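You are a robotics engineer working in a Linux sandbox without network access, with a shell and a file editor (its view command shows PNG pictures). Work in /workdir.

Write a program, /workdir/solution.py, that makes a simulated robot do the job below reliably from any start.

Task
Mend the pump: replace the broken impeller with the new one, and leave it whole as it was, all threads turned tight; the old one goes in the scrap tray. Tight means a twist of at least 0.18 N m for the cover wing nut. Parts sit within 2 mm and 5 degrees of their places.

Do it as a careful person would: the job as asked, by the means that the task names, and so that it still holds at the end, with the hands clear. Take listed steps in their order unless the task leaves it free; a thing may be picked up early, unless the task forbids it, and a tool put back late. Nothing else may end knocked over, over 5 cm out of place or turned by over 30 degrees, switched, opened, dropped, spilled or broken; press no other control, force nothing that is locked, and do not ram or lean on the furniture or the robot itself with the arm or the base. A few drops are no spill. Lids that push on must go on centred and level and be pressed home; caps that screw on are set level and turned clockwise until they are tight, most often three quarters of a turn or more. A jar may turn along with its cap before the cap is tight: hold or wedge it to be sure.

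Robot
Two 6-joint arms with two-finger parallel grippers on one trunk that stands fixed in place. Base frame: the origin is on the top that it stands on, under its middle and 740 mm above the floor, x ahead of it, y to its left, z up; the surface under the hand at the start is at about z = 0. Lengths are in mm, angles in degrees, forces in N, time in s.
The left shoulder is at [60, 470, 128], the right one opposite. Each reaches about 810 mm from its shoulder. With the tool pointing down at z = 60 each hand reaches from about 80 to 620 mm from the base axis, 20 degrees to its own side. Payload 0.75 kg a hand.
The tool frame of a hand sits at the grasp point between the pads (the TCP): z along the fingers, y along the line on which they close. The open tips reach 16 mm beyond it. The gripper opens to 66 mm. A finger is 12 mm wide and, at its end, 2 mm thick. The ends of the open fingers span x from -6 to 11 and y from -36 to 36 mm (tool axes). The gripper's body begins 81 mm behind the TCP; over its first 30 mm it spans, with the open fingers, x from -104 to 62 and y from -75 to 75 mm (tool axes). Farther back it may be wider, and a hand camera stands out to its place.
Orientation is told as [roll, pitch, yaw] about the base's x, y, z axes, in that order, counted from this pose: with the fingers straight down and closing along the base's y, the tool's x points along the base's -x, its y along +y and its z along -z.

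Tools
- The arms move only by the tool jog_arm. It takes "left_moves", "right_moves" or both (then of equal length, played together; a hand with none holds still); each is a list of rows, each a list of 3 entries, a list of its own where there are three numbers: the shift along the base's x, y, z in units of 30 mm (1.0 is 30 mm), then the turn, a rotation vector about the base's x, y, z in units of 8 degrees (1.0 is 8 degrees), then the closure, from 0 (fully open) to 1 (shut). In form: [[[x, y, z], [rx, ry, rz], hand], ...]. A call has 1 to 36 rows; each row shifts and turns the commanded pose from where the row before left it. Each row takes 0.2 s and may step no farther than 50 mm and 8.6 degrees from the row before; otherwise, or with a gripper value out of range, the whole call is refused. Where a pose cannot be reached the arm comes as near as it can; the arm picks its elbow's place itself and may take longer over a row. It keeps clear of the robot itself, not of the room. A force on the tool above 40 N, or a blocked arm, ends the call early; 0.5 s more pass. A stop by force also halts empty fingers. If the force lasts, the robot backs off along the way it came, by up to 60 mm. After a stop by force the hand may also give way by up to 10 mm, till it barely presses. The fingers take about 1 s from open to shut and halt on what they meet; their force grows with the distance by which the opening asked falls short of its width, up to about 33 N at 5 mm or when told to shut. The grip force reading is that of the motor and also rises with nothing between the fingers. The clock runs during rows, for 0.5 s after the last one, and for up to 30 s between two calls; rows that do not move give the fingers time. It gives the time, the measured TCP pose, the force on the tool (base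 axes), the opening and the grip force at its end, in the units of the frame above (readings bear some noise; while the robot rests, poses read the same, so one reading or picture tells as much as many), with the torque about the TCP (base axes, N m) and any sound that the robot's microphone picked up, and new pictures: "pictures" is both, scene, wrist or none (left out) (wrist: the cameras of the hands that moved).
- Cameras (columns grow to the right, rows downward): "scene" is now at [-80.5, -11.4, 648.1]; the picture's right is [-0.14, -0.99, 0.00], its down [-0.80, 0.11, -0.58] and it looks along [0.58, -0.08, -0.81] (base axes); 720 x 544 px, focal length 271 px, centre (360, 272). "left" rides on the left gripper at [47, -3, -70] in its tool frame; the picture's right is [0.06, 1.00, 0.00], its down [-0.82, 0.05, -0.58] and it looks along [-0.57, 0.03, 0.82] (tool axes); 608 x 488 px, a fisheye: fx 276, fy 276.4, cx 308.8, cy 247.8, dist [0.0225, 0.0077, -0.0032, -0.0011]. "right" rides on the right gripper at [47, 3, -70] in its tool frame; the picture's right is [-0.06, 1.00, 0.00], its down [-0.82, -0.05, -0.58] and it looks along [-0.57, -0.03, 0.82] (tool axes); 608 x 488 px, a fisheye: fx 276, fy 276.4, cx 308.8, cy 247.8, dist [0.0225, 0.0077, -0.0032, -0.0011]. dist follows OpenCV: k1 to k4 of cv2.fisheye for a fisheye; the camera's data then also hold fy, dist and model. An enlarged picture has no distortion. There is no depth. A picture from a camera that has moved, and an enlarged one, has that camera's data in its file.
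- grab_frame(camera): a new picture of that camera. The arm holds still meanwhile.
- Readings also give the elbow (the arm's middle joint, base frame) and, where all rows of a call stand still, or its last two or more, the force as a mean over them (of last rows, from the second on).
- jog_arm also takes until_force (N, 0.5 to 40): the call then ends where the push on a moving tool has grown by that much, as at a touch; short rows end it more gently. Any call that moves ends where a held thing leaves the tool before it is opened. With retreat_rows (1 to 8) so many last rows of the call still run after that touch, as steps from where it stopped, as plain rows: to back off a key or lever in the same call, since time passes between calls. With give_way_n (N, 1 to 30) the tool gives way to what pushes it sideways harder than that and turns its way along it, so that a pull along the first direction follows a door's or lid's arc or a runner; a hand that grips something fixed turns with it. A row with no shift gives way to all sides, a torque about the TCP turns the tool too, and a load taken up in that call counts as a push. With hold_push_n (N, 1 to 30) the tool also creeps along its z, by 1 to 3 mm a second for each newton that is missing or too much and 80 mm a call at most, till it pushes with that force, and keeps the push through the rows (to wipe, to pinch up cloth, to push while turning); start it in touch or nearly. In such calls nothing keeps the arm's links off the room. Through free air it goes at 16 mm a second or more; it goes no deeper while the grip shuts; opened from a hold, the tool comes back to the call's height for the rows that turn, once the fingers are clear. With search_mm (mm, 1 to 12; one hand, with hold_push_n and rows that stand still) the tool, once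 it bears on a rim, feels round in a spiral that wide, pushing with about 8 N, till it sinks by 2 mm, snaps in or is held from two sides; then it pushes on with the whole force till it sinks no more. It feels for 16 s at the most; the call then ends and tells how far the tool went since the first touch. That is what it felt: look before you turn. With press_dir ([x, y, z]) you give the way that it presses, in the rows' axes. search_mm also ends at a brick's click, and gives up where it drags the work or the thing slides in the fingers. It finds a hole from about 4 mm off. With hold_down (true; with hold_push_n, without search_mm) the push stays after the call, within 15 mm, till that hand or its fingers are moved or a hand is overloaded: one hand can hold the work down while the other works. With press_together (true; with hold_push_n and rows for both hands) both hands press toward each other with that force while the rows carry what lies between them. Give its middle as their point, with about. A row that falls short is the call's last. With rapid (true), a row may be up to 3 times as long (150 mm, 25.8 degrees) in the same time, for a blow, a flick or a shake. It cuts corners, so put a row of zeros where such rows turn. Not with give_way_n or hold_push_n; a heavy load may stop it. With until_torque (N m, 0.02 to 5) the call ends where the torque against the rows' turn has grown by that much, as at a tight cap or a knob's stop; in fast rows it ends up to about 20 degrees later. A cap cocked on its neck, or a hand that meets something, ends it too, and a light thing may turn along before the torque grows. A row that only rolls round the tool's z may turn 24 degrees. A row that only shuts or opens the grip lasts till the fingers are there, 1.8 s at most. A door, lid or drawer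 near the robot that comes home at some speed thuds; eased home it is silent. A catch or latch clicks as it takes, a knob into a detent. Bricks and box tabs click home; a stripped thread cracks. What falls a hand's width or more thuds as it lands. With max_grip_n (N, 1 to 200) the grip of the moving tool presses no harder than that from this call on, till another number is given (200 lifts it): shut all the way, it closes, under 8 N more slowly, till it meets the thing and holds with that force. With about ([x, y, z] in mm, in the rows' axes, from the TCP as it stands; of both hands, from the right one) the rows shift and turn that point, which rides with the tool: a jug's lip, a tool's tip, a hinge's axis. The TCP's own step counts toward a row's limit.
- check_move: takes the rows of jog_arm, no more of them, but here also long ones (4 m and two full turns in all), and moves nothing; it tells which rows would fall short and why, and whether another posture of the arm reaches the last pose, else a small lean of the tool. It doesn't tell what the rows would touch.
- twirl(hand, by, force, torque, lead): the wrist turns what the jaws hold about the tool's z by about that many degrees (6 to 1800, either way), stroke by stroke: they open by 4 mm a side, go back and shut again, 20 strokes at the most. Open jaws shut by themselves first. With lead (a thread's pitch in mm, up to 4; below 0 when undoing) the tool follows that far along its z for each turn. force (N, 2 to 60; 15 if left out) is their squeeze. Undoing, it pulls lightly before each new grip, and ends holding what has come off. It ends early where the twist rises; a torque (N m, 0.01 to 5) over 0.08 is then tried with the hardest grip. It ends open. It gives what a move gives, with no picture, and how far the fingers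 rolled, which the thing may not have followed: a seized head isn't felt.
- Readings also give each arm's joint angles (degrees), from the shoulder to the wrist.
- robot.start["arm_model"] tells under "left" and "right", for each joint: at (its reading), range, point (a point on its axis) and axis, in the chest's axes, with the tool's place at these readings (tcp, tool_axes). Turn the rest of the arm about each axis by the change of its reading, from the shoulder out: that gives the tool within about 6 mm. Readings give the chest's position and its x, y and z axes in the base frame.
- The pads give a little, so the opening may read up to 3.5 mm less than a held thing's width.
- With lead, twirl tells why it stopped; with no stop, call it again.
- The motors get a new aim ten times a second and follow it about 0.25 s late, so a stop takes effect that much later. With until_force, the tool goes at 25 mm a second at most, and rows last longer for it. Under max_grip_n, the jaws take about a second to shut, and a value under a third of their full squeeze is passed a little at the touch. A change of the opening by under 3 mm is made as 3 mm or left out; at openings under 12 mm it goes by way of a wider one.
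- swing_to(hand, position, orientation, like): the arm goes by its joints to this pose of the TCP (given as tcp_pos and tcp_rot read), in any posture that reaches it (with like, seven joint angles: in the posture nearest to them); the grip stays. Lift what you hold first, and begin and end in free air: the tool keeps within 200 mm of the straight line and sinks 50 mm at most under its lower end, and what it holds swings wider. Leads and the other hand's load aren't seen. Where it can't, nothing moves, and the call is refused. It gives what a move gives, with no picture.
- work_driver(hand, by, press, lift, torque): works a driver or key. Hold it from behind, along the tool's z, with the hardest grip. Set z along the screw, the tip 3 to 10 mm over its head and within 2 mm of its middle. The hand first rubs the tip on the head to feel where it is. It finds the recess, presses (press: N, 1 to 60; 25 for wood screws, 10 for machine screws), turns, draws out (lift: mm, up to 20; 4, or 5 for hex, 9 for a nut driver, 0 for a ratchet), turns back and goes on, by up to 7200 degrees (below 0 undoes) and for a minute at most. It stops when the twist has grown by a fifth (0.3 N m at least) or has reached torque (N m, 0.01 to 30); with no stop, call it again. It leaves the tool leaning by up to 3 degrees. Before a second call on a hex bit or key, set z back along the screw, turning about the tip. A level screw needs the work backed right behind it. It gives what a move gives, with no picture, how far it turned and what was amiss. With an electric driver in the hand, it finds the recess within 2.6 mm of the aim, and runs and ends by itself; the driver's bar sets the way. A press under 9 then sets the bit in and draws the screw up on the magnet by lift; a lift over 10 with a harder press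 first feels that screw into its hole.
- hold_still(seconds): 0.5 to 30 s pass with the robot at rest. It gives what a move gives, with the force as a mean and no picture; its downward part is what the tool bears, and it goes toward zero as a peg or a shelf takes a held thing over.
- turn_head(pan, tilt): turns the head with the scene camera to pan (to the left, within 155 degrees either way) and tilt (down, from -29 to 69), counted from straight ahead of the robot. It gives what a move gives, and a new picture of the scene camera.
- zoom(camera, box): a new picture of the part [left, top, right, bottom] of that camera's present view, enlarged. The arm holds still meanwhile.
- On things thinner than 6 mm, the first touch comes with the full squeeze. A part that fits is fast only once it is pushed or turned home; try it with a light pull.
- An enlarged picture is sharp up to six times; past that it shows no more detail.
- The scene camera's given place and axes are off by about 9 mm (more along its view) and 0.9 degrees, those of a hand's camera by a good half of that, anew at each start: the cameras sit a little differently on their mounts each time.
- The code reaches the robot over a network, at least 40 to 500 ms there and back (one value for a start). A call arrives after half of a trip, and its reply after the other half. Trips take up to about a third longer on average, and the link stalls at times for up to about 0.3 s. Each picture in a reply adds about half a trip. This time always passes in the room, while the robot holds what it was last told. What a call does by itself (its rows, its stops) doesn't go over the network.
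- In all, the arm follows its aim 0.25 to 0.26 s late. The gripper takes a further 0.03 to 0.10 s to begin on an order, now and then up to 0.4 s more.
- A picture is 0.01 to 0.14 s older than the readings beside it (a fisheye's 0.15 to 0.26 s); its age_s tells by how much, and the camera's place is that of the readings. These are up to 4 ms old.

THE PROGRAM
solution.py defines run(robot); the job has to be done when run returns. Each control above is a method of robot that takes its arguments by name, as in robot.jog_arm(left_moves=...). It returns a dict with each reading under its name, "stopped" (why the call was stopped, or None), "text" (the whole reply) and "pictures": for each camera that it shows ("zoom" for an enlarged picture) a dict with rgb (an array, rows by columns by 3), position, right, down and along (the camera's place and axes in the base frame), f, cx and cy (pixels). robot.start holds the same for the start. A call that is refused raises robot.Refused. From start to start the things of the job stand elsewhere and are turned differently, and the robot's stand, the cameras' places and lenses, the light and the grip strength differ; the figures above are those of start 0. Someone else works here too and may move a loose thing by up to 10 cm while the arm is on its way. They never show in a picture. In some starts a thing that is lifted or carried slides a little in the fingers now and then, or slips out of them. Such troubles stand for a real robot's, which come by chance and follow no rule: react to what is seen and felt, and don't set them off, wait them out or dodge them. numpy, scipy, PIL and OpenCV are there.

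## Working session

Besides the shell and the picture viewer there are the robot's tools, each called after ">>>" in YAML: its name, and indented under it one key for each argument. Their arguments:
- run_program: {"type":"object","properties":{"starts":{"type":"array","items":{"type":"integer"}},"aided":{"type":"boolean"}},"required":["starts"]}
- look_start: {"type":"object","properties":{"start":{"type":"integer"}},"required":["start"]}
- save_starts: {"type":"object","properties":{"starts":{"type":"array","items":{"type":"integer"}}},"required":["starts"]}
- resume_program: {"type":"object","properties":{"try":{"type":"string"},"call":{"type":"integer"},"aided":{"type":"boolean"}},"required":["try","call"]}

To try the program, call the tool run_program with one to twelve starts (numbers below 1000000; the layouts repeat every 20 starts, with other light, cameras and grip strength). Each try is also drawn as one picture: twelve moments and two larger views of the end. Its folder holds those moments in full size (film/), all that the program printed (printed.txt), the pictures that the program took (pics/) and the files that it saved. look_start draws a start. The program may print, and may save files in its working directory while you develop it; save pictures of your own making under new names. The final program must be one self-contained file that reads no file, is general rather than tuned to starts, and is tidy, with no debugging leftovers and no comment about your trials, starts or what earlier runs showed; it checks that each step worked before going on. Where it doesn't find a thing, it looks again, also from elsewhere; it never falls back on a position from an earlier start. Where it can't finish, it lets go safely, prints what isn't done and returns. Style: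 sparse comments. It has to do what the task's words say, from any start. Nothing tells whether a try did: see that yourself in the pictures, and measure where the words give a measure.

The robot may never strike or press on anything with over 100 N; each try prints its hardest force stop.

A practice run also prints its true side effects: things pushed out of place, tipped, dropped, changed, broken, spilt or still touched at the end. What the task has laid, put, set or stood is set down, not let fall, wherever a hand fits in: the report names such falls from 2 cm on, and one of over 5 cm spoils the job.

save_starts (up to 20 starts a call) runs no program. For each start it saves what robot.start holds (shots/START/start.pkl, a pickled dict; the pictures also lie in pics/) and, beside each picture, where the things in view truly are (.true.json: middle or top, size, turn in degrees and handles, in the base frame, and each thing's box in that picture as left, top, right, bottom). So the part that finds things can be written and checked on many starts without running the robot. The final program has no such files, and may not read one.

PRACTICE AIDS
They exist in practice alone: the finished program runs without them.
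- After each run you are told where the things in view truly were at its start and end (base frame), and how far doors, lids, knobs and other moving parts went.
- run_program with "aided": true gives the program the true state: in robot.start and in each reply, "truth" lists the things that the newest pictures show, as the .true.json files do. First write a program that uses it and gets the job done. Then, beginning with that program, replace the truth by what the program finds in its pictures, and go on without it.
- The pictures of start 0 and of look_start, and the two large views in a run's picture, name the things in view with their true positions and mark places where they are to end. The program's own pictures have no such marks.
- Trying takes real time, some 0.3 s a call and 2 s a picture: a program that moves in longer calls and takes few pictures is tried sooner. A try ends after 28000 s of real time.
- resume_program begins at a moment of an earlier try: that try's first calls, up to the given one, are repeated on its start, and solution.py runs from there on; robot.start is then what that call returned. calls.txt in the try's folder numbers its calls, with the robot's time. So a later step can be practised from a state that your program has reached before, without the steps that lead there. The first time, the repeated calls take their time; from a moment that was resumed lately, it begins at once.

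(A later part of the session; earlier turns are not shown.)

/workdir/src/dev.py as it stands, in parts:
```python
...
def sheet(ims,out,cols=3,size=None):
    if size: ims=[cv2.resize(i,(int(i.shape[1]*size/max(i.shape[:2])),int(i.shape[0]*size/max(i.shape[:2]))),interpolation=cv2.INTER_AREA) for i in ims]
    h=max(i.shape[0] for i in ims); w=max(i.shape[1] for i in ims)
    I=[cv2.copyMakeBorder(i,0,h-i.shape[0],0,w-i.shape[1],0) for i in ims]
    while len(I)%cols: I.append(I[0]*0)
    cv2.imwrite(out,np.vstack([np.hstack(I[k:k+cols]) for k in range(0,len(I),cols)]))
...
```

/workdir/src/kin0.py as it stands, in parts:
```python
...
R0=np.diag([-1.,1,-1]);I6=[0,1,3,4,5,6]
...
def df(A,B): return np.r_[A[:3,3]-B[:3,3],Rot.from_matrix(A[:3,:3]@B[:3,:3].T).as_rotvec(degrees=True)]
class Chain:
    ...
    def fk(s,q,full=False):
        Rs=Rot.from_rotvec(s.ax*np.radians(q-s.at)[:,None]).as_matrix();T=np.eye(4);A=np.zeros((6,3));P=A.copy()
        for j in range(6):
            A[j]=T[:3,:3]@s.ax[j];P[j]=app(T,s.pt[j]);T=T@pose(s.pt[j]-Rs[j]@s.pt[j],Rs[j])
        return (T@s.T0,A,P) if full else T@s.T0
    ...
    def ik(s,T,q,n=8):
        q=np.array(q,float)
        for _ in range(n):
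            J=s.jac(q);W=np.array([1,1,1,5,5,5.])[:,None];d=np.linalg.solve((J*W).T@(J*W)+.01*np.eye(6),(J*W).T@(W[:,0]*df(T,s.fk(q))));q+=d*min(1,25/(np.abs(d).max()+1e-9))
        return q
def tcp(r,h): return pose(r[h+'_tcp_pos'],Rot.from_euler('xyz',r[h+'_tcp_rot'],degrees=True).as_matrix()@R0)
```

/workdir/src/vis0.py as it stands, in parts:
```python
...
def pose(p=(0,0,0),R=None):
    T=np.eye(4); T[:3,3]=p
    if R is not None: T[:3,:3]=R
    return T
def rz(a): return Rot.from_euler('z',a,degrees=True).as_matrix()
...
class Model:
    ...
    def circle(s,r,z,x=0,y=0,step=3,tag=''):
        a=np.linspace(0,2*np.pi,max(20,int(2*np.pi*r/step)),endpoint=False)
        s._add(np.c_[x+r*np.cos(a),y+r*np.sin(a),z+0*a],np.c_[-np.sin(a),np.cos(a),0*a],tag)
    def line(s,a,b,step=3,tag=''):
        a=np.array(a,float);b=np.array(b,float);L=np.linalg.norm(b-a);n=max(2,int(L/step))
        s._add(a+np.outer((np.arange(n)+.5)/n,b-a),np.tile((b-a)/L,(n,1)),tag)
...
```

```bash
cd /workdir; cat > build.sh <<'E'
#!/bin/bash
# usage: build.sh files... -> solution.py
cat "$@" | grep -v '^from [a-z0-9_]* import \*' > /workdir/solution.py
E
chmod +x build.sh; cat > tmp/e3.py <<'E'
import pickle
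def run(robot):
    s=robot.start;log=[]
    for hand,p in (('right',[270,-60,190]),('left',[270,100,190])):
        ch=Chain(s['arm_model'][hand]);cmd=[tcp(s,hand)]
        def goto(T,tag,n=None,still=0,**k):
            d=df(T,cmd[0]);n=n or int(max(np.linalg.norm(d[:3])/25,np.linalg.norm(d[3:])/8))+1
            rows=[[list(d[:3]/30/n),list(d[3:]/8/n),0]]*n+[[[0,0,0],[0,0,0],0]]*still
            r=robot.jog_arm(**{hand+'_moves':rows},pictures='none',**k);cmd[0]=T
            log.append((hand,tag,T,r));return r
        T=pose(p,R0);goto(T,'go');q0=ch.ik(T,ch.at,20)
        for j in ((1,2,4,0,3) if hand=='right' else (1,2)):
            st=.25 if j else .08
            for k in list(range(1,9))+list(range(7,-9,-1))+list(range(-7,1)):
                q=q0.copy();q[j]+=k*st;goto(ch.fk(q),j)
        for k in (1,2,3,2,1,0,-1,0): goto(pose(p,rz(k*40*(1 if hand=='right' else -1))@R0),'yaw')
        goto(pose([270,300*np.sign(p[1]),220],R0),'go')
    pickle.dump((s,log),open('log.pkl','wb'))
E
./build.sh src/vis0.py src/kin0.py tmp/e3.py
```

```text
(no output)
```

>>> run_program:
  starts: [3]

```text
start 3: the program ran to its end; ended at 228 s after 244 calls; force stops 0; side effects: none; picture: runs/005_start3/film.png
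truly, at the start (base frame, mm): drain pump middle [276.0, -11.0, 59.0], turned -95.0 degrees; new impeller middle [369.0, -256.0, 16.0], turned -89.0 degrees; lint screen middle [267.0, -10.0, 112.0], turned -95.0 degrees; pump cover middle [267.0, -10.0, 125.0], turned -95.0 degrees; cover wing nut middle [272.0, 49.0, 120.0], turned -95.0 degrees; cover wing nut middle [262.0, -70.0, 120.0], turned -95.0 degrees; scrap tray top [324.0, 196.0, 4.0], turned -95.0 degrees; scrap tray middle [324.0, 196.0, 18.0], turned -95.0 degrees; drain pump leaflet middle [576.0, -41.0, 133.0], turned -94.0 degrees; blue parts tray middle [325.0, -307.0, 8.0], turned -89.0 degrees; yellow t-shirt middle [436.0, 437.0, 34.0], its own corners (two of the hem, then the upper outer ends) [[437.0, 368.0, 2.0], [437.0, 424.0, 1.0], [530.0, 465.0, 1.0], [355.0, 378.0, 5.0]], the middle of its top edge [442.0, 528.0, 2.0], 21% lying open
truly, at the end (base frame, mm): drain pump middle [276.0, -11.0, 59.0], turned -95.0 degrees; new impeller middle [369.0, -256.0, 16.0], turned -89.0 degrees; pump cover middle [267.0, -10.0, 125.0], turned -95.0 degrees; cover wing nut middle [272.0, 49.0, 120.0], turned -95.0 degrees; cover wing nut middle [262.0, -70.0, 120.0], turned -95.0 degrees; scrap tray top [324.0, 196.0, 4.0], turned -95.0 degrees; blue parts tray middle [325.0, -307.0, 8.0], turned -89.0 degrees; scrap tray middle [324.0, 196.0, 18.0], turned -95.0 degrees; yellow t-shirt middle [436.0, 437.0, 34.0], its own corners (two of the hem, then the upper outer ends) [[437.0, 368.0, 2.0], [437.0, 424.0, 1.0], [530.0, 465.0, 1.0], [355.0, 378.0, 5.0]], the middle of its top edge [442.0, 528.0, 2.0], 21% lying open; drain pump leaflet middle [576.0, -41.0, 133.0], turned -94.0 degrees
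```

```bash
cd /workdir; python3 -c "import matplotlib; print(matplotlib.__version__)"; cat >> src/dev.py <<'E'
def plot(series,w=600,h=300,title=''):
    im=np.full((h,w,3),255,np.uint8);cols=[(0,0,0),(0,0,255),(0,160,0),(255,0,0),(200,0,200),(0,160,200),(200,160,0),(120,120,120)]
    S=[(np.arange(len(s)),np.asarray(s,float)) if not isinstance(s,tuple) else s for s in series]
    lo=min(s[1].min() for s in S);hi=max(s[1].max() for s in S)+1e-6;x0=min(s[0].min() for s in S);x1=max(s[0].max() for s in S)+1e-6
    Y=lambda y:h-10-(y-lo)/(hi-lo)*(h-30);st=10**np.floor(np.log10((hi-lo)/2.5));st*=2 if (hi-lo)/st>12 else 1
    for y in np.arange(np.ceil(lo/st)*st,hi,st):
        cv2.line(im,(40,int(Y(y))),(w,int(Y(y))),(220,220,220));cv2.putText(im,'%g'%round(y,3),(0,int(Y(y))+4),0,.4,(0,0,0))
    for (x,y),c in zip(S,cols*3):
        P=np.c_[45+(x-x0)/(x1-x0)*(w-55),Y(y)].astype(np.int32);cv2.polylines(im,[P],False,c,1,cv2.LINE_AA)
        for p in P: cv2.circle(im,tuple(map(int,p)),2,c,-1)
    cv2.putText(im,title,(50,13),0,.5,(0,0,0));return im
E
cat > tmp/k4.py <<'E'
import sys;sys.path[:0]=['src','tmp']
from dev import *;from kin0 import *
np.set_printoptions(suppress=True,linewidth=200,precision=2)
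s,log=pickle.load(open('runs/005_start3/log.pkl','rb'));ims=[]
for hand in ('right','left'):
    ch=Chain(s['arm_model'][hand]);L=[l for l in log if l[0]==hand];q0=ch.ik(L[0][2],np.array(L[0][3][hand+'_joint angles'])[I6])
    for tag in (1,2,4,0,3,'yaw'):
        K=[l for l in L if l[1]==tag]
        if not K: continue
        q=np.array([ch.ik(tcp(l[3],hand),np.array(l[3][hand+'_joint angles'])[I6],2) for l in K])-q0
        qc=np.array([ch.ik(l[2],np.array(l[3][hand+'_joint angles'])[I6],4) for l in K])-q0
        e=np.array([df(tcp(l[3],hand),l[2]) for l in K])
        ims.append(plot([qc[:,tag if tag!='yaw' else 0]]+list(q.T[:5]),title=f'{hand} {tag}: cmd k, q0 r,q1 g,q2 b,q3 m,q4 y'))
        ims.append(plot(list(e.T[:5]),title='err x k,y r,z g,rx b,ry m'))
sheet(ims,'tmp/a.png',4)
E
python3 tmp/k4.py
```

```text
Traceback (most recent call last):
  File "<string>", line 1, in <module>
    import matplotlib; print(matplotlib.__version__)
    ^^^^^^^^^^^^^^^^^
ModuleNotFoundError: No module named 'matplotlib'
```

View /workdir/tmp/a.png

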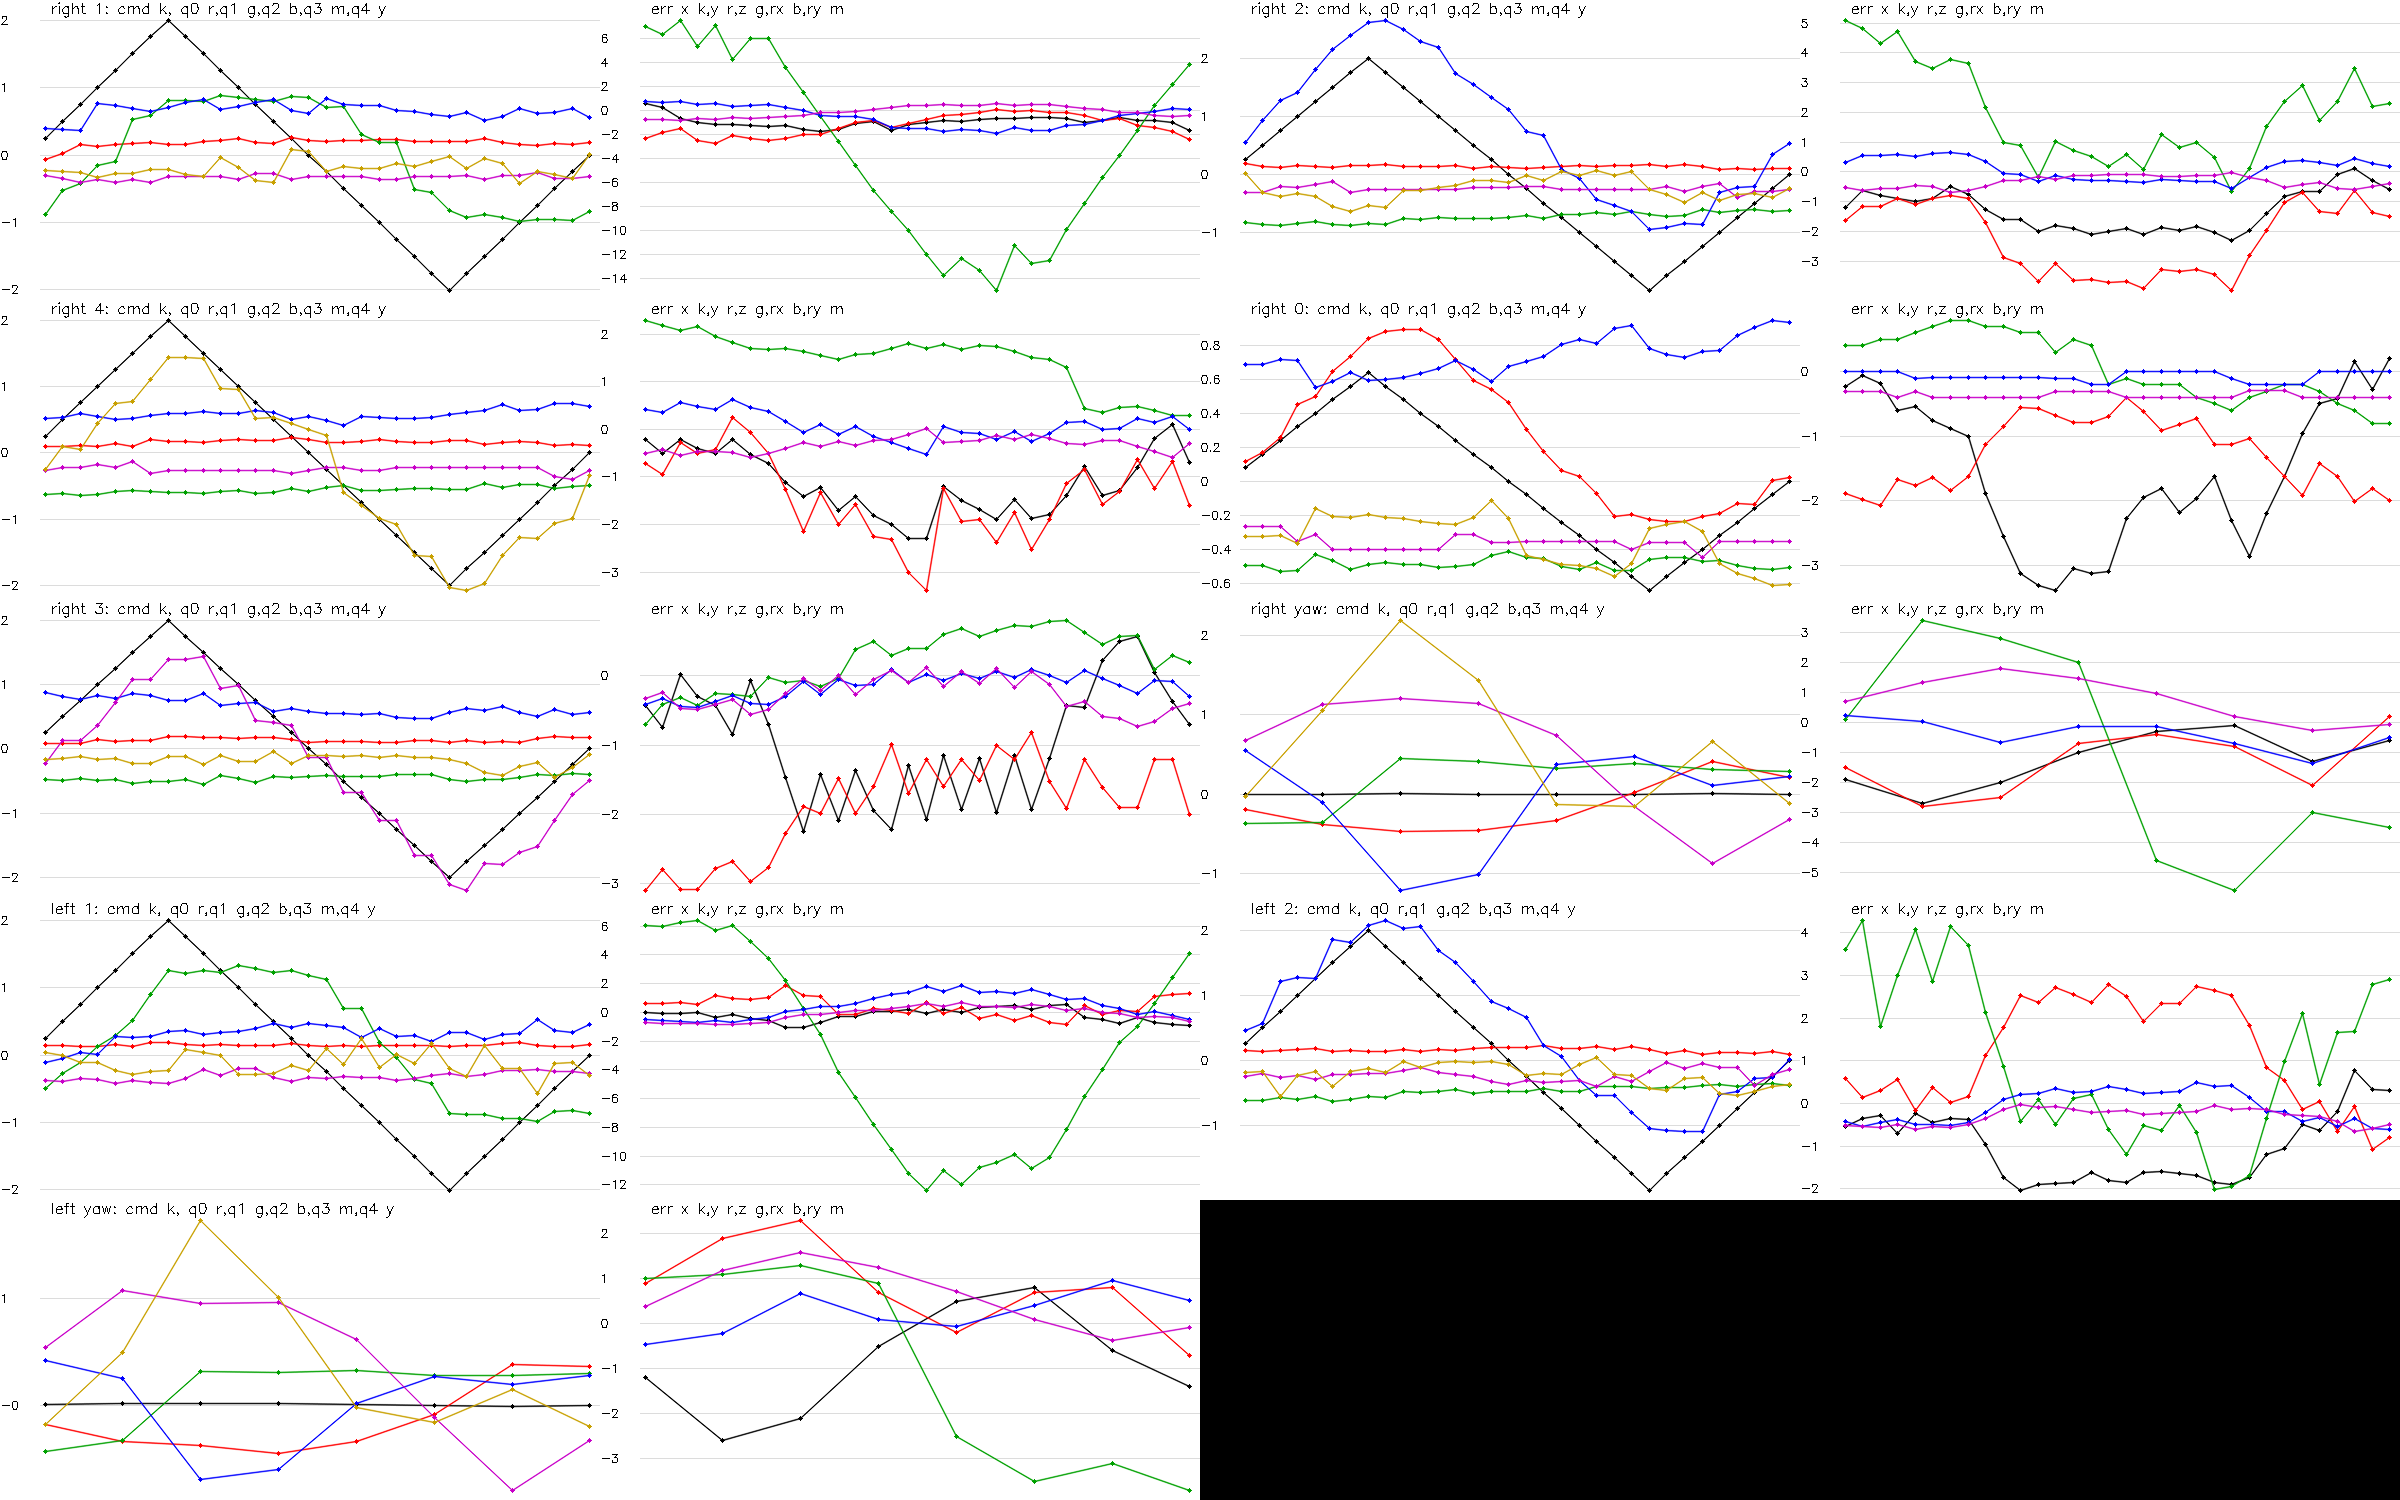

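```bash
cd /workdir; cat > tmp/e4.py <<'E'
import pickle
def run(robot):
    s=robot.start;log=[];rng=np.random.default_rng(0)
    hand,p='right',[270,-70,190]
    ch=Chain(s['arm_model'][hand]);cmd=[pose(s[hand+'_tcp_pos'],R0)]
    def play(Ts,tag,**k):
        rows=[]
        for T in Ts:
            d=df(T,cmd[0]);n=int(max(np.linalg.norm(d[:3])/25,np.linalg.norm(d[3:])/8))+1
            rows+=[[list(d[:3]/30/n),list(d[3:]/8/n),0]]*n;cmd[0]=T
        r=robot.jog_arm(**{hand+'_moves':rows},pictures='none',**k)
        log.append((hand,tag,Ts,r));return r
    T=pose(p,R0);play([T],'go');q0=ch.ik(T,ch.at,20);d=np.array([.17,1.05,.35,.35,.35,.3])
    q=q0.copy();sg=np.ones(6)
    for i in range(60):
        s2=np.where(q-q0>2.5,-1,np.where(q-q0<-2.5,1,rng.choice([-1,1],6)));mv=s2*rng.uniform(.1,1.5,6)*[.4,1,1,1,1,1];n=[1,2,4][i%3]
        play([ch.fk(q+s2*d+mv*(k+1)/n) for k in range(n)]+[ch.fk(q+s2*d+mv)]*2,('step',n,s2,mv));q=q+mv
    for mode in (0,1,2):
      for i in range(16):
        q=q0+rng.uniform(-.6,.6,6)*[.4,1,1,1,1,1]
        am={0:[2,-1.8,1.6,-1.4,1.2,-1,.8,-.6,0,0],1:[2,2,-1.6,-1.6,1.3,1.3,-1,-1,.7,.7,0,0],2:[3,-3,2.7,-2.7,2.4,-2.4,2.1,-2.1,1.8,-1.8,1.5,-1.5,1.2,-1.2,.9,-.9,.5,0,0]}[mode]
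        play([ch.fk(q+a*d) for a in am],('dither',mode,q))
    for k in (0,1,2,3,2,1,0,-1,-2,-1,0):
        q=ch.ik(pose(p,rz(k*40)@R0),q,12);play([ch.fk(q+a*d) for a in [0,2,2,-1.6,-1.6,1.3,1.3,-1,-1,.7,.7,0,0]],('yaw',k,q))
    pickle.dump((s,log),open('log.pkl','wb'))
E
./build.sh src/vis0.py src/kin0.py tmp/e4.py
```

```text
(no output)
```

>>> run_program:
  starts: [3]
  aided: true

```text
start 3: the program crashed; ended at 214 s after 95 calls; force stops 0; side effects: none; picture: runs/006_start3/film.png
truly, at the start (base frame, mm): drain pump middle [276.0, -11.0, 59.0], turned -95.0 degrees; new impeller middle [369.0, -256.0, 16.0], turned -89.0 degrees; lint screen middle [267.0, -10.0, 112.0], turned -95.0 degrees; pump cover middle [267.0, -10.0, 125.0], turned -95.0 degrees; cover wing nut middle [272.0, 49.0, 120.0], turned -95.0 degrees; cover wing nut middle [262.0, -70.0, 120.0], turned -95.0 degrees; scrap tray top [324.0, 196.0, 4.0], turned -95.0 degrees; scrap tray middle [324.0, 196.0, 18.0], turned -95.0 degrees; drain pump leaflet middle [576.0, -41.0, 133.0], turned -94.0 degrees; blue parts tray middle [325.0, -307.0, 8.0], turned -89.0 degrees; yellow t-shirt middle [436.0, 437.0, 34.0], its own corners (two of the hem, then the upper outer ends) [[437.0, 368.0, 2.0], [437.0, 424.0, 1.0], [530.0, 465.0, 1.0], [355.0, 378.0, 5.0]], the middle of its top edge [442.0, 528.0, 2.0], 21% lying open
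truly, at the end (base frame, mm): drain pump middle [276.0, -11.0, 59.0], turned -95.0 degrees; new impeller middle [369.0, -256.0, 16.0], turned -89.0 degrees; lint screen middle [267.0, -10.0, 112.0], turned -95.0 degrees; pump cover middle [267.0, -10.0, 125.0], turned -95.0 degrees; cover wing nut middle [272.0, 49.0, 120.0], turned -95.0 degrees; cover wing nut middle [262.0, -70.0, 120.0], turned -95.0 degrees; scrap tray top [324.0, 196.0, 4.0], turned -95.0 degrees; scrap tray middle [324.0, 196.0, 18.0], turned -95.0 degrees; blue parts tray middle [325.0, -307.0, 8.0], turned -89.0 degrees; drain pump leaflet middle [576.0, -41.0, 133.0], turned -94.0 degrees; yellow t-shirt middle [436.0, 437.0, 34.0], its own corners (two of the hem, then the upper outer ends) [[437.0, 368.0, 2.0], [437.0, 424.0, 1.0], [530.0, 465.0, 1.0], [355.0, 378.0, 5.0]], the middle of its top edge [442.0, 528.0, 2.0], 21% lying open
Traceback (most recent call last):
  File "solution.py", line 146, in run
    play([ch.fk(q+a*d) for a in am],('dither',mode,q))
    ~~~~^^^^^^^^^^^^^^^^^^^^^^^^^^^^^^^^^^^^^^^^^^^^^^
  File "solution.py", line 135, in play
    r=robot.jog_arm(**{hand+'_moves':rows},pictures='none',**k)
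Refused: the rows must be a list of 1 to 36 entries
```

```bash
cd /workdir; cat > tmp/k5.py <<'E'
import sys;sys.path[:0]=['src','tmp']
from dev import *;from kin0 import *
np.set_printoptions(suppress=True,linewidth=200,precision=2)
s,log=pickle.load(open(sorted(glob.glob('runs/006*/log.pkl'))[0],'rb'));hand='right';ch=Chain(s['arm_model'][hand])
Q=np.array([ch.ik(tcp(l[3],hand),np.array(l[3][hand+'_joint angles'])[I6],2) for l in log]);QC=np.array([ch.ik(l[2][-1],q) for l,q in zip(log,Q)])
k=[i for i,l in enumerate(log) if l[1][0]=='step'];lag=(QC-Q)[k];S=np.array([log[i][1][2] for i in k]);MV=np.abs([log[i][1][3] for i in k]);N=np.array([log[i][1][1] for i in k])
for j in range(6):
    b=(np.median(lag[S[:,j]>0,j])+np.median(lag[S[:,j]<0,j]))/2;x=(lag[:,j]-b)*S[:,j];m=MV[:,j]/(.4 if j==0 else 1)
    print(j,'bias %.2f'%b,' | '.join('n=%d '%n+' '.join('%.2f+-%.2f'%(x[c].mean(),x[c].std()) for c in ((N==n)&(m<.6),(N==n)&(m>=.6))) for n in (1,2,4)))
for mode in (0,1,2):
    k=[i for i,l in enumerate(log) if l[1][:2]==('dither',mode)];e=np.array([df(tcp(log[i][3],hand),log[i][2][-1]) for i in k])
    print(mode,(QC-Q)[k].mean(0),(QC-Q)[k].std(0),e.std(0))
for i,l in enumerate(log):
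    if l[1][0]=='yaw': print(l[1][1],(QC-Q)[i],df(tcp(l[3],hand),l[2][-1]))
E
python3 tmp/k5.py
```

```text
Traceback (most recent call last):
  File "/workdir/tmp/k5.py", line 4, in <module>
    s,log=pickle.load(open(sorted(glob.glob('runs/006*/log.pkl'))[0],'rb'));hand='right';ch=Chain(s['arm_model'][hand])
                           ~~~~~~~~~~~~~~~~~~~~~~~~~~~~~~~~~~~~~~^^^
IndexError: list index out of range
```

```bash
cd /workdir; python3 - <<'E'
s=open('tmp/e4.py').read()
s=s.replace("/25,np","/45,np").replace("2:[3,-3,2.7,-2.7,2.4,-2.4,2.1,-2.1,1.8,-1.8,1.5,-1.5,1.2,-1.2,.9,-.9,.5,0,0]","2:[1.2,1.2,-1.1,-1.1,1,1,-.9,-.9,0,0]").replace("range(60)","range(48)").replace("range(16)","range(12)")
s=s.replace("log.append((hand,tag,Ts,r));return r","log.append((hand,tag,Ts,r));pickle.dump((s,log),open('log.pkl','wb'));return r")
open('tmp/e4.py','w').write(s)
E
./build.sh src/vis0.py src/kin0.py tmp/e4.py
```

```text
(no output)
```

>>> run_program:
  starts: [3,23]
  aided: true

```text
start 3: the program ran to its end; ended at 220 s after 96 calls; force stops 0; side effects: none; picture: runs/007_start3/film.png
truly, at the start (base frame, mm): drain pump middle [276.0, -11.0, 59.0], turned -95.0 degrees; new impeller middle [369.0, -256.0, 16.0], turned -89.0 degrees; lint screen middle [267.0, -10.0, 112.0], turned -95.0 degrees; pump cover middle [267.0, -10.0, 125.0], turned -95.0 degrees; cover wing nut middle [272.0, 49.0, 120.0], turned -95.0 degrees; cover wing nut middle [262.0, -70.0, 120.0], turned -95.0 degrees; scrap tray top [324.0, 196.0, 4.0], turned -95.0 degrees; scrap tray middle [324.0, 196.0, 18.0], turned -95.0 degrees; drain pump leaflet middle [576.0, -41.0, 133.0], turned -94.0 degrees; blue parts tray middle [325.0, -307.0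, 8.0], turned -89.0 degrees; yellow t-shirt middle [436.0, 437.0, 34.0], its own corners (two of the hem, then the upper outer ends) [[437.0, 368.0, 2.0], [437.0, 424.0, 1.0], [530.0, 465.0, 1.0], [355.0, 378.0, 5.0]], the middle of its top edge [442.0, 528.0, 2.0], 21% lying open
truly, at the end (base frame, mm): drain pump middle [276.0, -11.0, 59.0], turned -95.0 degrees; new impeller middle [369.0, -256.0, 16.0], turned -89.0 degrees; lint screen middle [267.0, -10.0, 112.0], turned -95.0 degrees; pump cover middle [267.0, -10.0, 125.0], turned -95.0 degrees; cover wing nut middle [272.0, 49.0, 120.0], turned -95.0 degrees; cover wing nut middle [262.0, -70.0, 120.0], turned -95.0 degrees; scrap tray top [324.0, 196.0, 4.0], turned -95.0 degrees; scrap tray middle [324.0, 196.0, 18.0], turned -95.0 degrees; blue parts tray middle [325.0, -307.0, 8.0], turned -89.0 degrees; drain pump leaflet middle [576.0, -41.0, 133.0], turned -94.0 degrees; yellow t-shirt middle [436.0, 437.0, 34.0], its own corners (two of the hem, then the upper outer ends) [[437.0, 368.0, 2.0], [437.0, 424.0, 1.0], [530.0, 465.0, 1.0], [355.0, 378.0, 5.0]], the middle of its top edge [442.0, 528.0, 2.0], 21% lying open

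start 23: the program ran to its end; ended at 232 s after 96 calls; force stops 0; side effects: none; picture: runs/007_start23/film.png
truly, at the start (base frame, mm): drain pump middle [276.0, -11.0, 59.0], turned -95.0 degrees; new impeller middle [369.0, -256.0, 16.0], turned -89.0 degrees; lint screen middle [267.0, -10.0, 112.0], turned -95.0 degrees; pump cover middle [267.0, -10.0, 125.0], turned -95.0 degrees; cover wing nut middle [272.0, 49.0, 120.0], turned -95.0 degrees; cover wing nut middle [262.0, -70.0, 120.0], turned -95.0 degrees; scrap tray top [324.0, 196.0, 4.0], turned -95.0 degrees; scrap tray middle [324.0, 196.0, 18.0], turned -95.0 degrees; blue parts tray middle [325.0, -307.0, 8.0], turned -89.0 degrees; yellow t-shirt middle [436.0, 437.0, 34.0], its own corners (two of the hem, then the upper outer ends) [[437.0, 368.0, 2.0], [437.0, 424.0, 1.0], [530.0, 465.0, 1.0], [355.0, 378.0, 5.0]], the middle of its top edge [442.0, 528.0, 2.0], 21% lying open; drain pump leaflet middle [576.0, -41.0, 133.0], turned -94.0 degrees
truly, at the end (base frame, mm): drain pump middle [276.0, -11.0, 59.0], turned -95.0 degrees; new impeller middle [369.0, -256.0, 16.0], turned -89.0 degrees; lint screen middle [267.0, -10.0, 112.0], turned -95.0 degrees; pump cover middle [267.0, -10.0, 125.0], turned -95.0 degrees; cover wing nut middle [272.0, 49.0, 120.0], turned -95.0 degrees; cover wing nut middle [262.0, -70.0, 120.0], turned -95.0 degrees; scrap tray top [324.0, 196.0, 4.0], turned -95.0 degrees; scrap tray middle [324.0, 196.0, 18.0], turned -95.0 degrees; blue parts tray middle [325.0, -307.0, 8.0], turned -89.0 degrees; drain pump leaflet middle [576.0, -41.0, 133.0], turned -94.0 degrees; yellow t-shirt middle [436.0, 437.0, 34.0], its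 own corners (two of the hem, then the upper outer ends) [[437.0, 368.0, 2.0], [437.0, 424.0, 1.0], [530.0, 465.0, 1.0], [355.0, 378.0, 5.0]], the middle of its top edge [442.0, 528.0, 2.0], 21% lying open
```

```bash
cd /workdir; sed -i "s/sorted(glob.glob('runs\/006\*\/log.pkl'))\[0\]/sys.argv[1]/" tmp/k5.py; for f in runs/007*/log.pkl; do python3 tmp/k5.py $f; done
```

```text
0 bias 0.00 n=1 0.13+-0.08 0.16+-0.09 | n=2 0.12+-0.10 0.14+-0.10 | n=4 0.12+-0.06 0.11+-0.10
1 bias -0.63 n=1 1.08+-0.12 1.08+-0.11 | n=2 1.05+-0.06 1.14+-0.22 | n=4 1.12+-0.12 1.20+-0.13
2 bias 0.03 n=1 0.33+-0.12 0.30+-0.22 | n=2 0.37+-0.28 0.34+-0.21 | n=4 0.16+-0.20 0.43+-0.23
3 bias 0.07 n=1 0.13+-0.00 0.15+-0.09 | n=2 0.12+-0.11 0.24+-0.11 | n=4 0.11+-0.14 0.18+-0.12
4 bias -0.65 n=1 0.14+-0.20 0.12+-0.23 | n=2 0.21+-0.17 0.12+-0.18 | n=4 0.11+-0.19 0.19+-0.25
5 bias -0.03 n=1 0.22+-0.11 0.15+-0.15 | n=2 0.23+-0.02 0.21+-0.14 | n=4 0.19+-0.05 0.14+-0.18
0 [-0.03 -0.69 -0.11  0.15 -0.57  0.06] [0.04 0.19 0.2  0.06 0.18 0.09] [0.48 0.51 1.61 0.19 0.14 0.08]
1 [-0.04 -0.67  0.13  0.09 -0.75 -0.06] [0.13 0.22 0.26 0.05 0.18 0.15] [0.9  0.95 1.54 0.17 0.1  0.08]
2 [-0.01 -0.68  0.08  0.26 -0.62  0.11] [0.09 0.15 0.24 0.07 0.18 0.15] [0.42 0.82 0.83 0.14 0.07 0.14]
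0 [ 0.1  -0.55  0.04  0.07 -0.92  0.01] [-0.2  -2.7  -4.1  -1.3   0.6  -0.09]
1 [ 0.07 -0.52 -0.24 -0.16 -0.69  0.17] [-1.3  -2.4  -5.3  -1.21  0.81  0.1 ]
2 [ 0.16 -0.6   0.2  -0.29 -0.96  0.36] [-0.7  -1.9  -3.6  -1.06  0.9   0.19]
3 [ 0.21 -0.54  0.31 -0.47 -1.49  0.51] [-1.6  -3.1  -2.5  -1.29  1.22  0.29]
2 [ 0.24 -0.27 -0.26 -0.42 -1.08  0.23] [-1.7  -4.1  -3.4  -1.22  1.13 -0.01]
1 [ 0.05 -0.62 -0.05 -0.1  -0.91  0.16] [-1.2  -2.4  -5.1  -1.35  0.83  0.11]
0 [-0.06 -0.22 -0.4   0.2  -0.63 -0.16] [-1.4 -3.1 -3.8 -1.2  0.4 -0.1]
-1 [-0.11 -0.65  0.4   0.18 -1.22 -0.32] [-1.2  -1.8  -3.   -1.39  0.52 -0.21]
-2 [-0.26 -0.68  0.29  0.44 -1.16 -0.17] [-1.5  -1.8  -3.8  -1.58  0.33  0.09]
-1 [-0.17 -0.47 -0.26  0.37 -0.88  0.02] [-1.7  -3.1  -5.   -1.6   0.43  0.19]
0 [-0.07 -0.36 -0.23  0.11 -0.7  -0.17] [-1.5  -2.5  -4.   -1.2   0.5  -0.09]
0 bias -0.02 n=1 0.16+-0.11 0.12+-0.13 | n=2 0.12+-0.05 0.13+-0.09 | n=4 0.12+-0.07 0.14+-0.09
1 bias -0.53 n=1 1.15+-0.06 1.15+-0.16 | n=2 1.06+-0.16 1.14+-0.18 | n=4 1.10+-0.09 1.19+-0.16
2 bias 0.32 n=1 0.52+-0.27 0.45+-0.18 | n=2 0.39+-0.25 0.48+-0.20 | n=4 0.20+-0.15 0.24+-0.18
3 bias 0.11 n=1 0.03+-0.00 0.10+-0.09 | n=2 0.00+-0.09 0.18+-0.10 | n=4 0.02+-0.12 0.16+-0.13
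4 bias -0.89 n=1 0.38+-0.16 0.18+-0.20 | n=2 0.20+-0.23 0.14+-0.17 | n=4 0.11+-0.15 0.25+-0.22
5 bias 0.19 n=1 0.12+-0.16 0.20+-0.20 | n=2 0.11+-0.10 0.19+-0.10 | n=4 0.18+-0.11 0.18+-0.08
0 [-0.05 -0.75  0.29  0.14 -0.9   0.25] [0.1  0.16 0.2  0.08 0.12 0.11] [0.64 0.45 1.68 0.2  0.15 0.1 ]
1 [-0.06 -0.56  0.13  0.1  -0.84  0.14] [0.06 0.15 0.27 0.06 0.18 0.13] [0.56 0.77 0.66 0.12 0.07 0.12]
2 [-0.03 -0.52  0.2   0.32 -0.71  0.26] [0.09 0.13 0.14 0.09 0.19 0.11] [0.6  0.53 1.04 0.2  0.16 0.09]
0 [-0.05 -0.67  0.03  0.21 -0.83  0.15] [-0.7  -2.   -5.1  -1.4   0.5   0.21]
1 [ 0.   -0.63  0.37 -0.21 -1.06  0.41] [-1.4  -1.2  -3.   -1.07  0.8   0.4 ]
2 [ 0.34 -0.74  0.26 -0.39 -1.23  0.44] [ 0.   -2.9  -4.4  -1.32  1.15  0.09]
3 [ 0.24 -0.62  0.42 -0.66 -1.62  0.44] [-2.   -2.9  -2.6  -1.3   1.44  0.19]
2 [ 0.08 -0.53  0.72 -0.39 -1.26  0.18] [-1.2  -0.8  -0.4  -0.77  0.84  0.09]
1 [ 0.15 -0.43 -0.08 -0.28 -1.    0.35] [-1.4  -3.   -3.7  -1.2   0.95  0.2 ]
0 [-0.17 -0.03 -0.58  0.29 -0.6   0.03] [-2.2 -3.5 -3.2 -1.2  0.3  0.2]
-1 [-0.29 -0.65  0.27  0.38 -1.13 -0.1 ] [-1.9  -1.6  -3.7  -1.52  0.36  0.19]
-2 [-0.02 -0.93  0.7   0.47 -1.68  0.07] [ 0.2  -2.8  -3.6  -1.91  0.47  0.09]
-1 [-0.14 -0.66  0.46  0.51 -1.25  0.15] [-0.3  -2.1  -2.7  -1.51  0.22  0.29]
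0 [-0.08 -0.06 -0.35  0.25 -0.7   0.02] [-1.5 -3.3 -2.3 -1.1  0.3  0.1]
```

```bash
cd /workdir; cat > tmp/k6.py <<'E'
import sys;sys.path[:0]=['src','tmp']
from dev import *;from kin0 import *
np.set_printoptions(suppress=True,linewidth=200,precision=2)
for f in ('runs/007_start3/log.pkl','runs/007_start23/log.pkl'):
    s,log=pickle.load(open(f,'rb'));hand='right';ch=Chain(s['arm_model'][hand]);log=[l for l in log if l[1][0] in('step','dither')]
    Q=np.array([ch.ik(tcp(l[3],hand),np.array(l[3][hand+'_joint angles'])[I6],2) for l in log]);QC=np.array([ch.ik(l[2][-1],q) for l,q in zip(log,Q)])
    W=np.array([np.r_[l[3].get(hand+'_mean force',l[3][hand+'_ft_force']),l[3][hand+'_moment']] for l in log])
    A=np.c_[QC-Q,np.ones(len(Q))];X=np.linalg.lstsq(A,W)[0];print(X.T,'\nres',(A@X-W).std(0))
    J=ch.jac(Q.mean(0));Jv=J[:3]*180/np.pi/1000;print('Jv\n',Jv,'\nJv^T F per deg\n',Jv.T@X.T[:3,:6])
E
python3 tmp/k6.py
```

```text
[[ 2.38 -1.86  5.79  1.99  4.85  1.3   1.99]
 [ 1.27 -3.95 11.44  2.36  9.13  1.7   3.37]
 [ 1.66  0.88  7.23  1.84  4.6   0.88  1.8 ]
 [-0.18 -0.03  0.04 -0.33  0.32 -0.05  0.31]
 [-0.02  0.02  0.01 -0.13 -0.1   0.03 -0.08]
 [-0.02 -0.    0.    0.03  0.01  0.08 -0.01]] 
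res [1.78 3.52 2.14 0.15 0.09 0.02]
Jv
 [[-0.4   0.03 -0.09 -0.18 -0.09  0.  ]
 [ 0.2   0.05 -0.18  0.09 -0.18 -0.  ]
 [ 0.   -0.45 -0.29  0.    0.01  0.  ]] 
Jv^T F per deg
 [[-0.7  -0.05 -0.01 -0.32 -0.1  -0.18]
 [-0.63 -0.64 -2.57 -0.67 -1.51 -0.28]
 [-0.94  0.64 -4.78 -1.16 -3.49 -0.69]
 [-0.31 -0.02  0.02 -0.14 -0.03 -0.08]
 [-0.43  0.88 -2.52 -0.59 -2.04 -0.42]
 [ 0.    0.   -0.   -0.   -0.   -0.  ]]
[[ 1.44 -1.93  5.81  0.56  4.34 -1.01  2.  ]
 [-0.47 -3.92 11.44 -0.7   8.7  -1.53  3.85]
 [-0.65  1.01  7.41  0.13  3.91 -1.57  2.4 ]
 [ 0.12 -0.03  0.08 -0.14  0.32  0.14  0.18]
 [-0.07  0.02 -0.   -0.16 -0.15 -0.1  -0.05]
 [-0.04  0.    0.01  0.02 -0.02  0.07 -0.02]] 
res [1.95 3.58 2.09 0.14 0.09 0.03]
Jv
 [[-0.4   0.02 -0.09 -0.18 -0.09 -0.  ]
 [ 0.2   0.05 -0.19  0.09 -0.18 -0.  ]
 [ 0.   -0.45 -0.29  0.    0.01  0.  ]] 
Jv^T F per deg
 [[-0.68 -0.02 -0.01 -0.37  0.02  0.1 ]
 [ 0.31 -0.69 -2.67 -0.08 -1.25  0.62]
 [ 0.14  0.61 -4.85  0.04 -3.17  0.84]
 [-0.3  -0.01  0.02 -0.16  0.02  0.04]
 [-0.05  0.88 -2.52  0.08 -1.92  0.36]
 [-0.    0.   -0.    0.   -0.    0.  ]]
```

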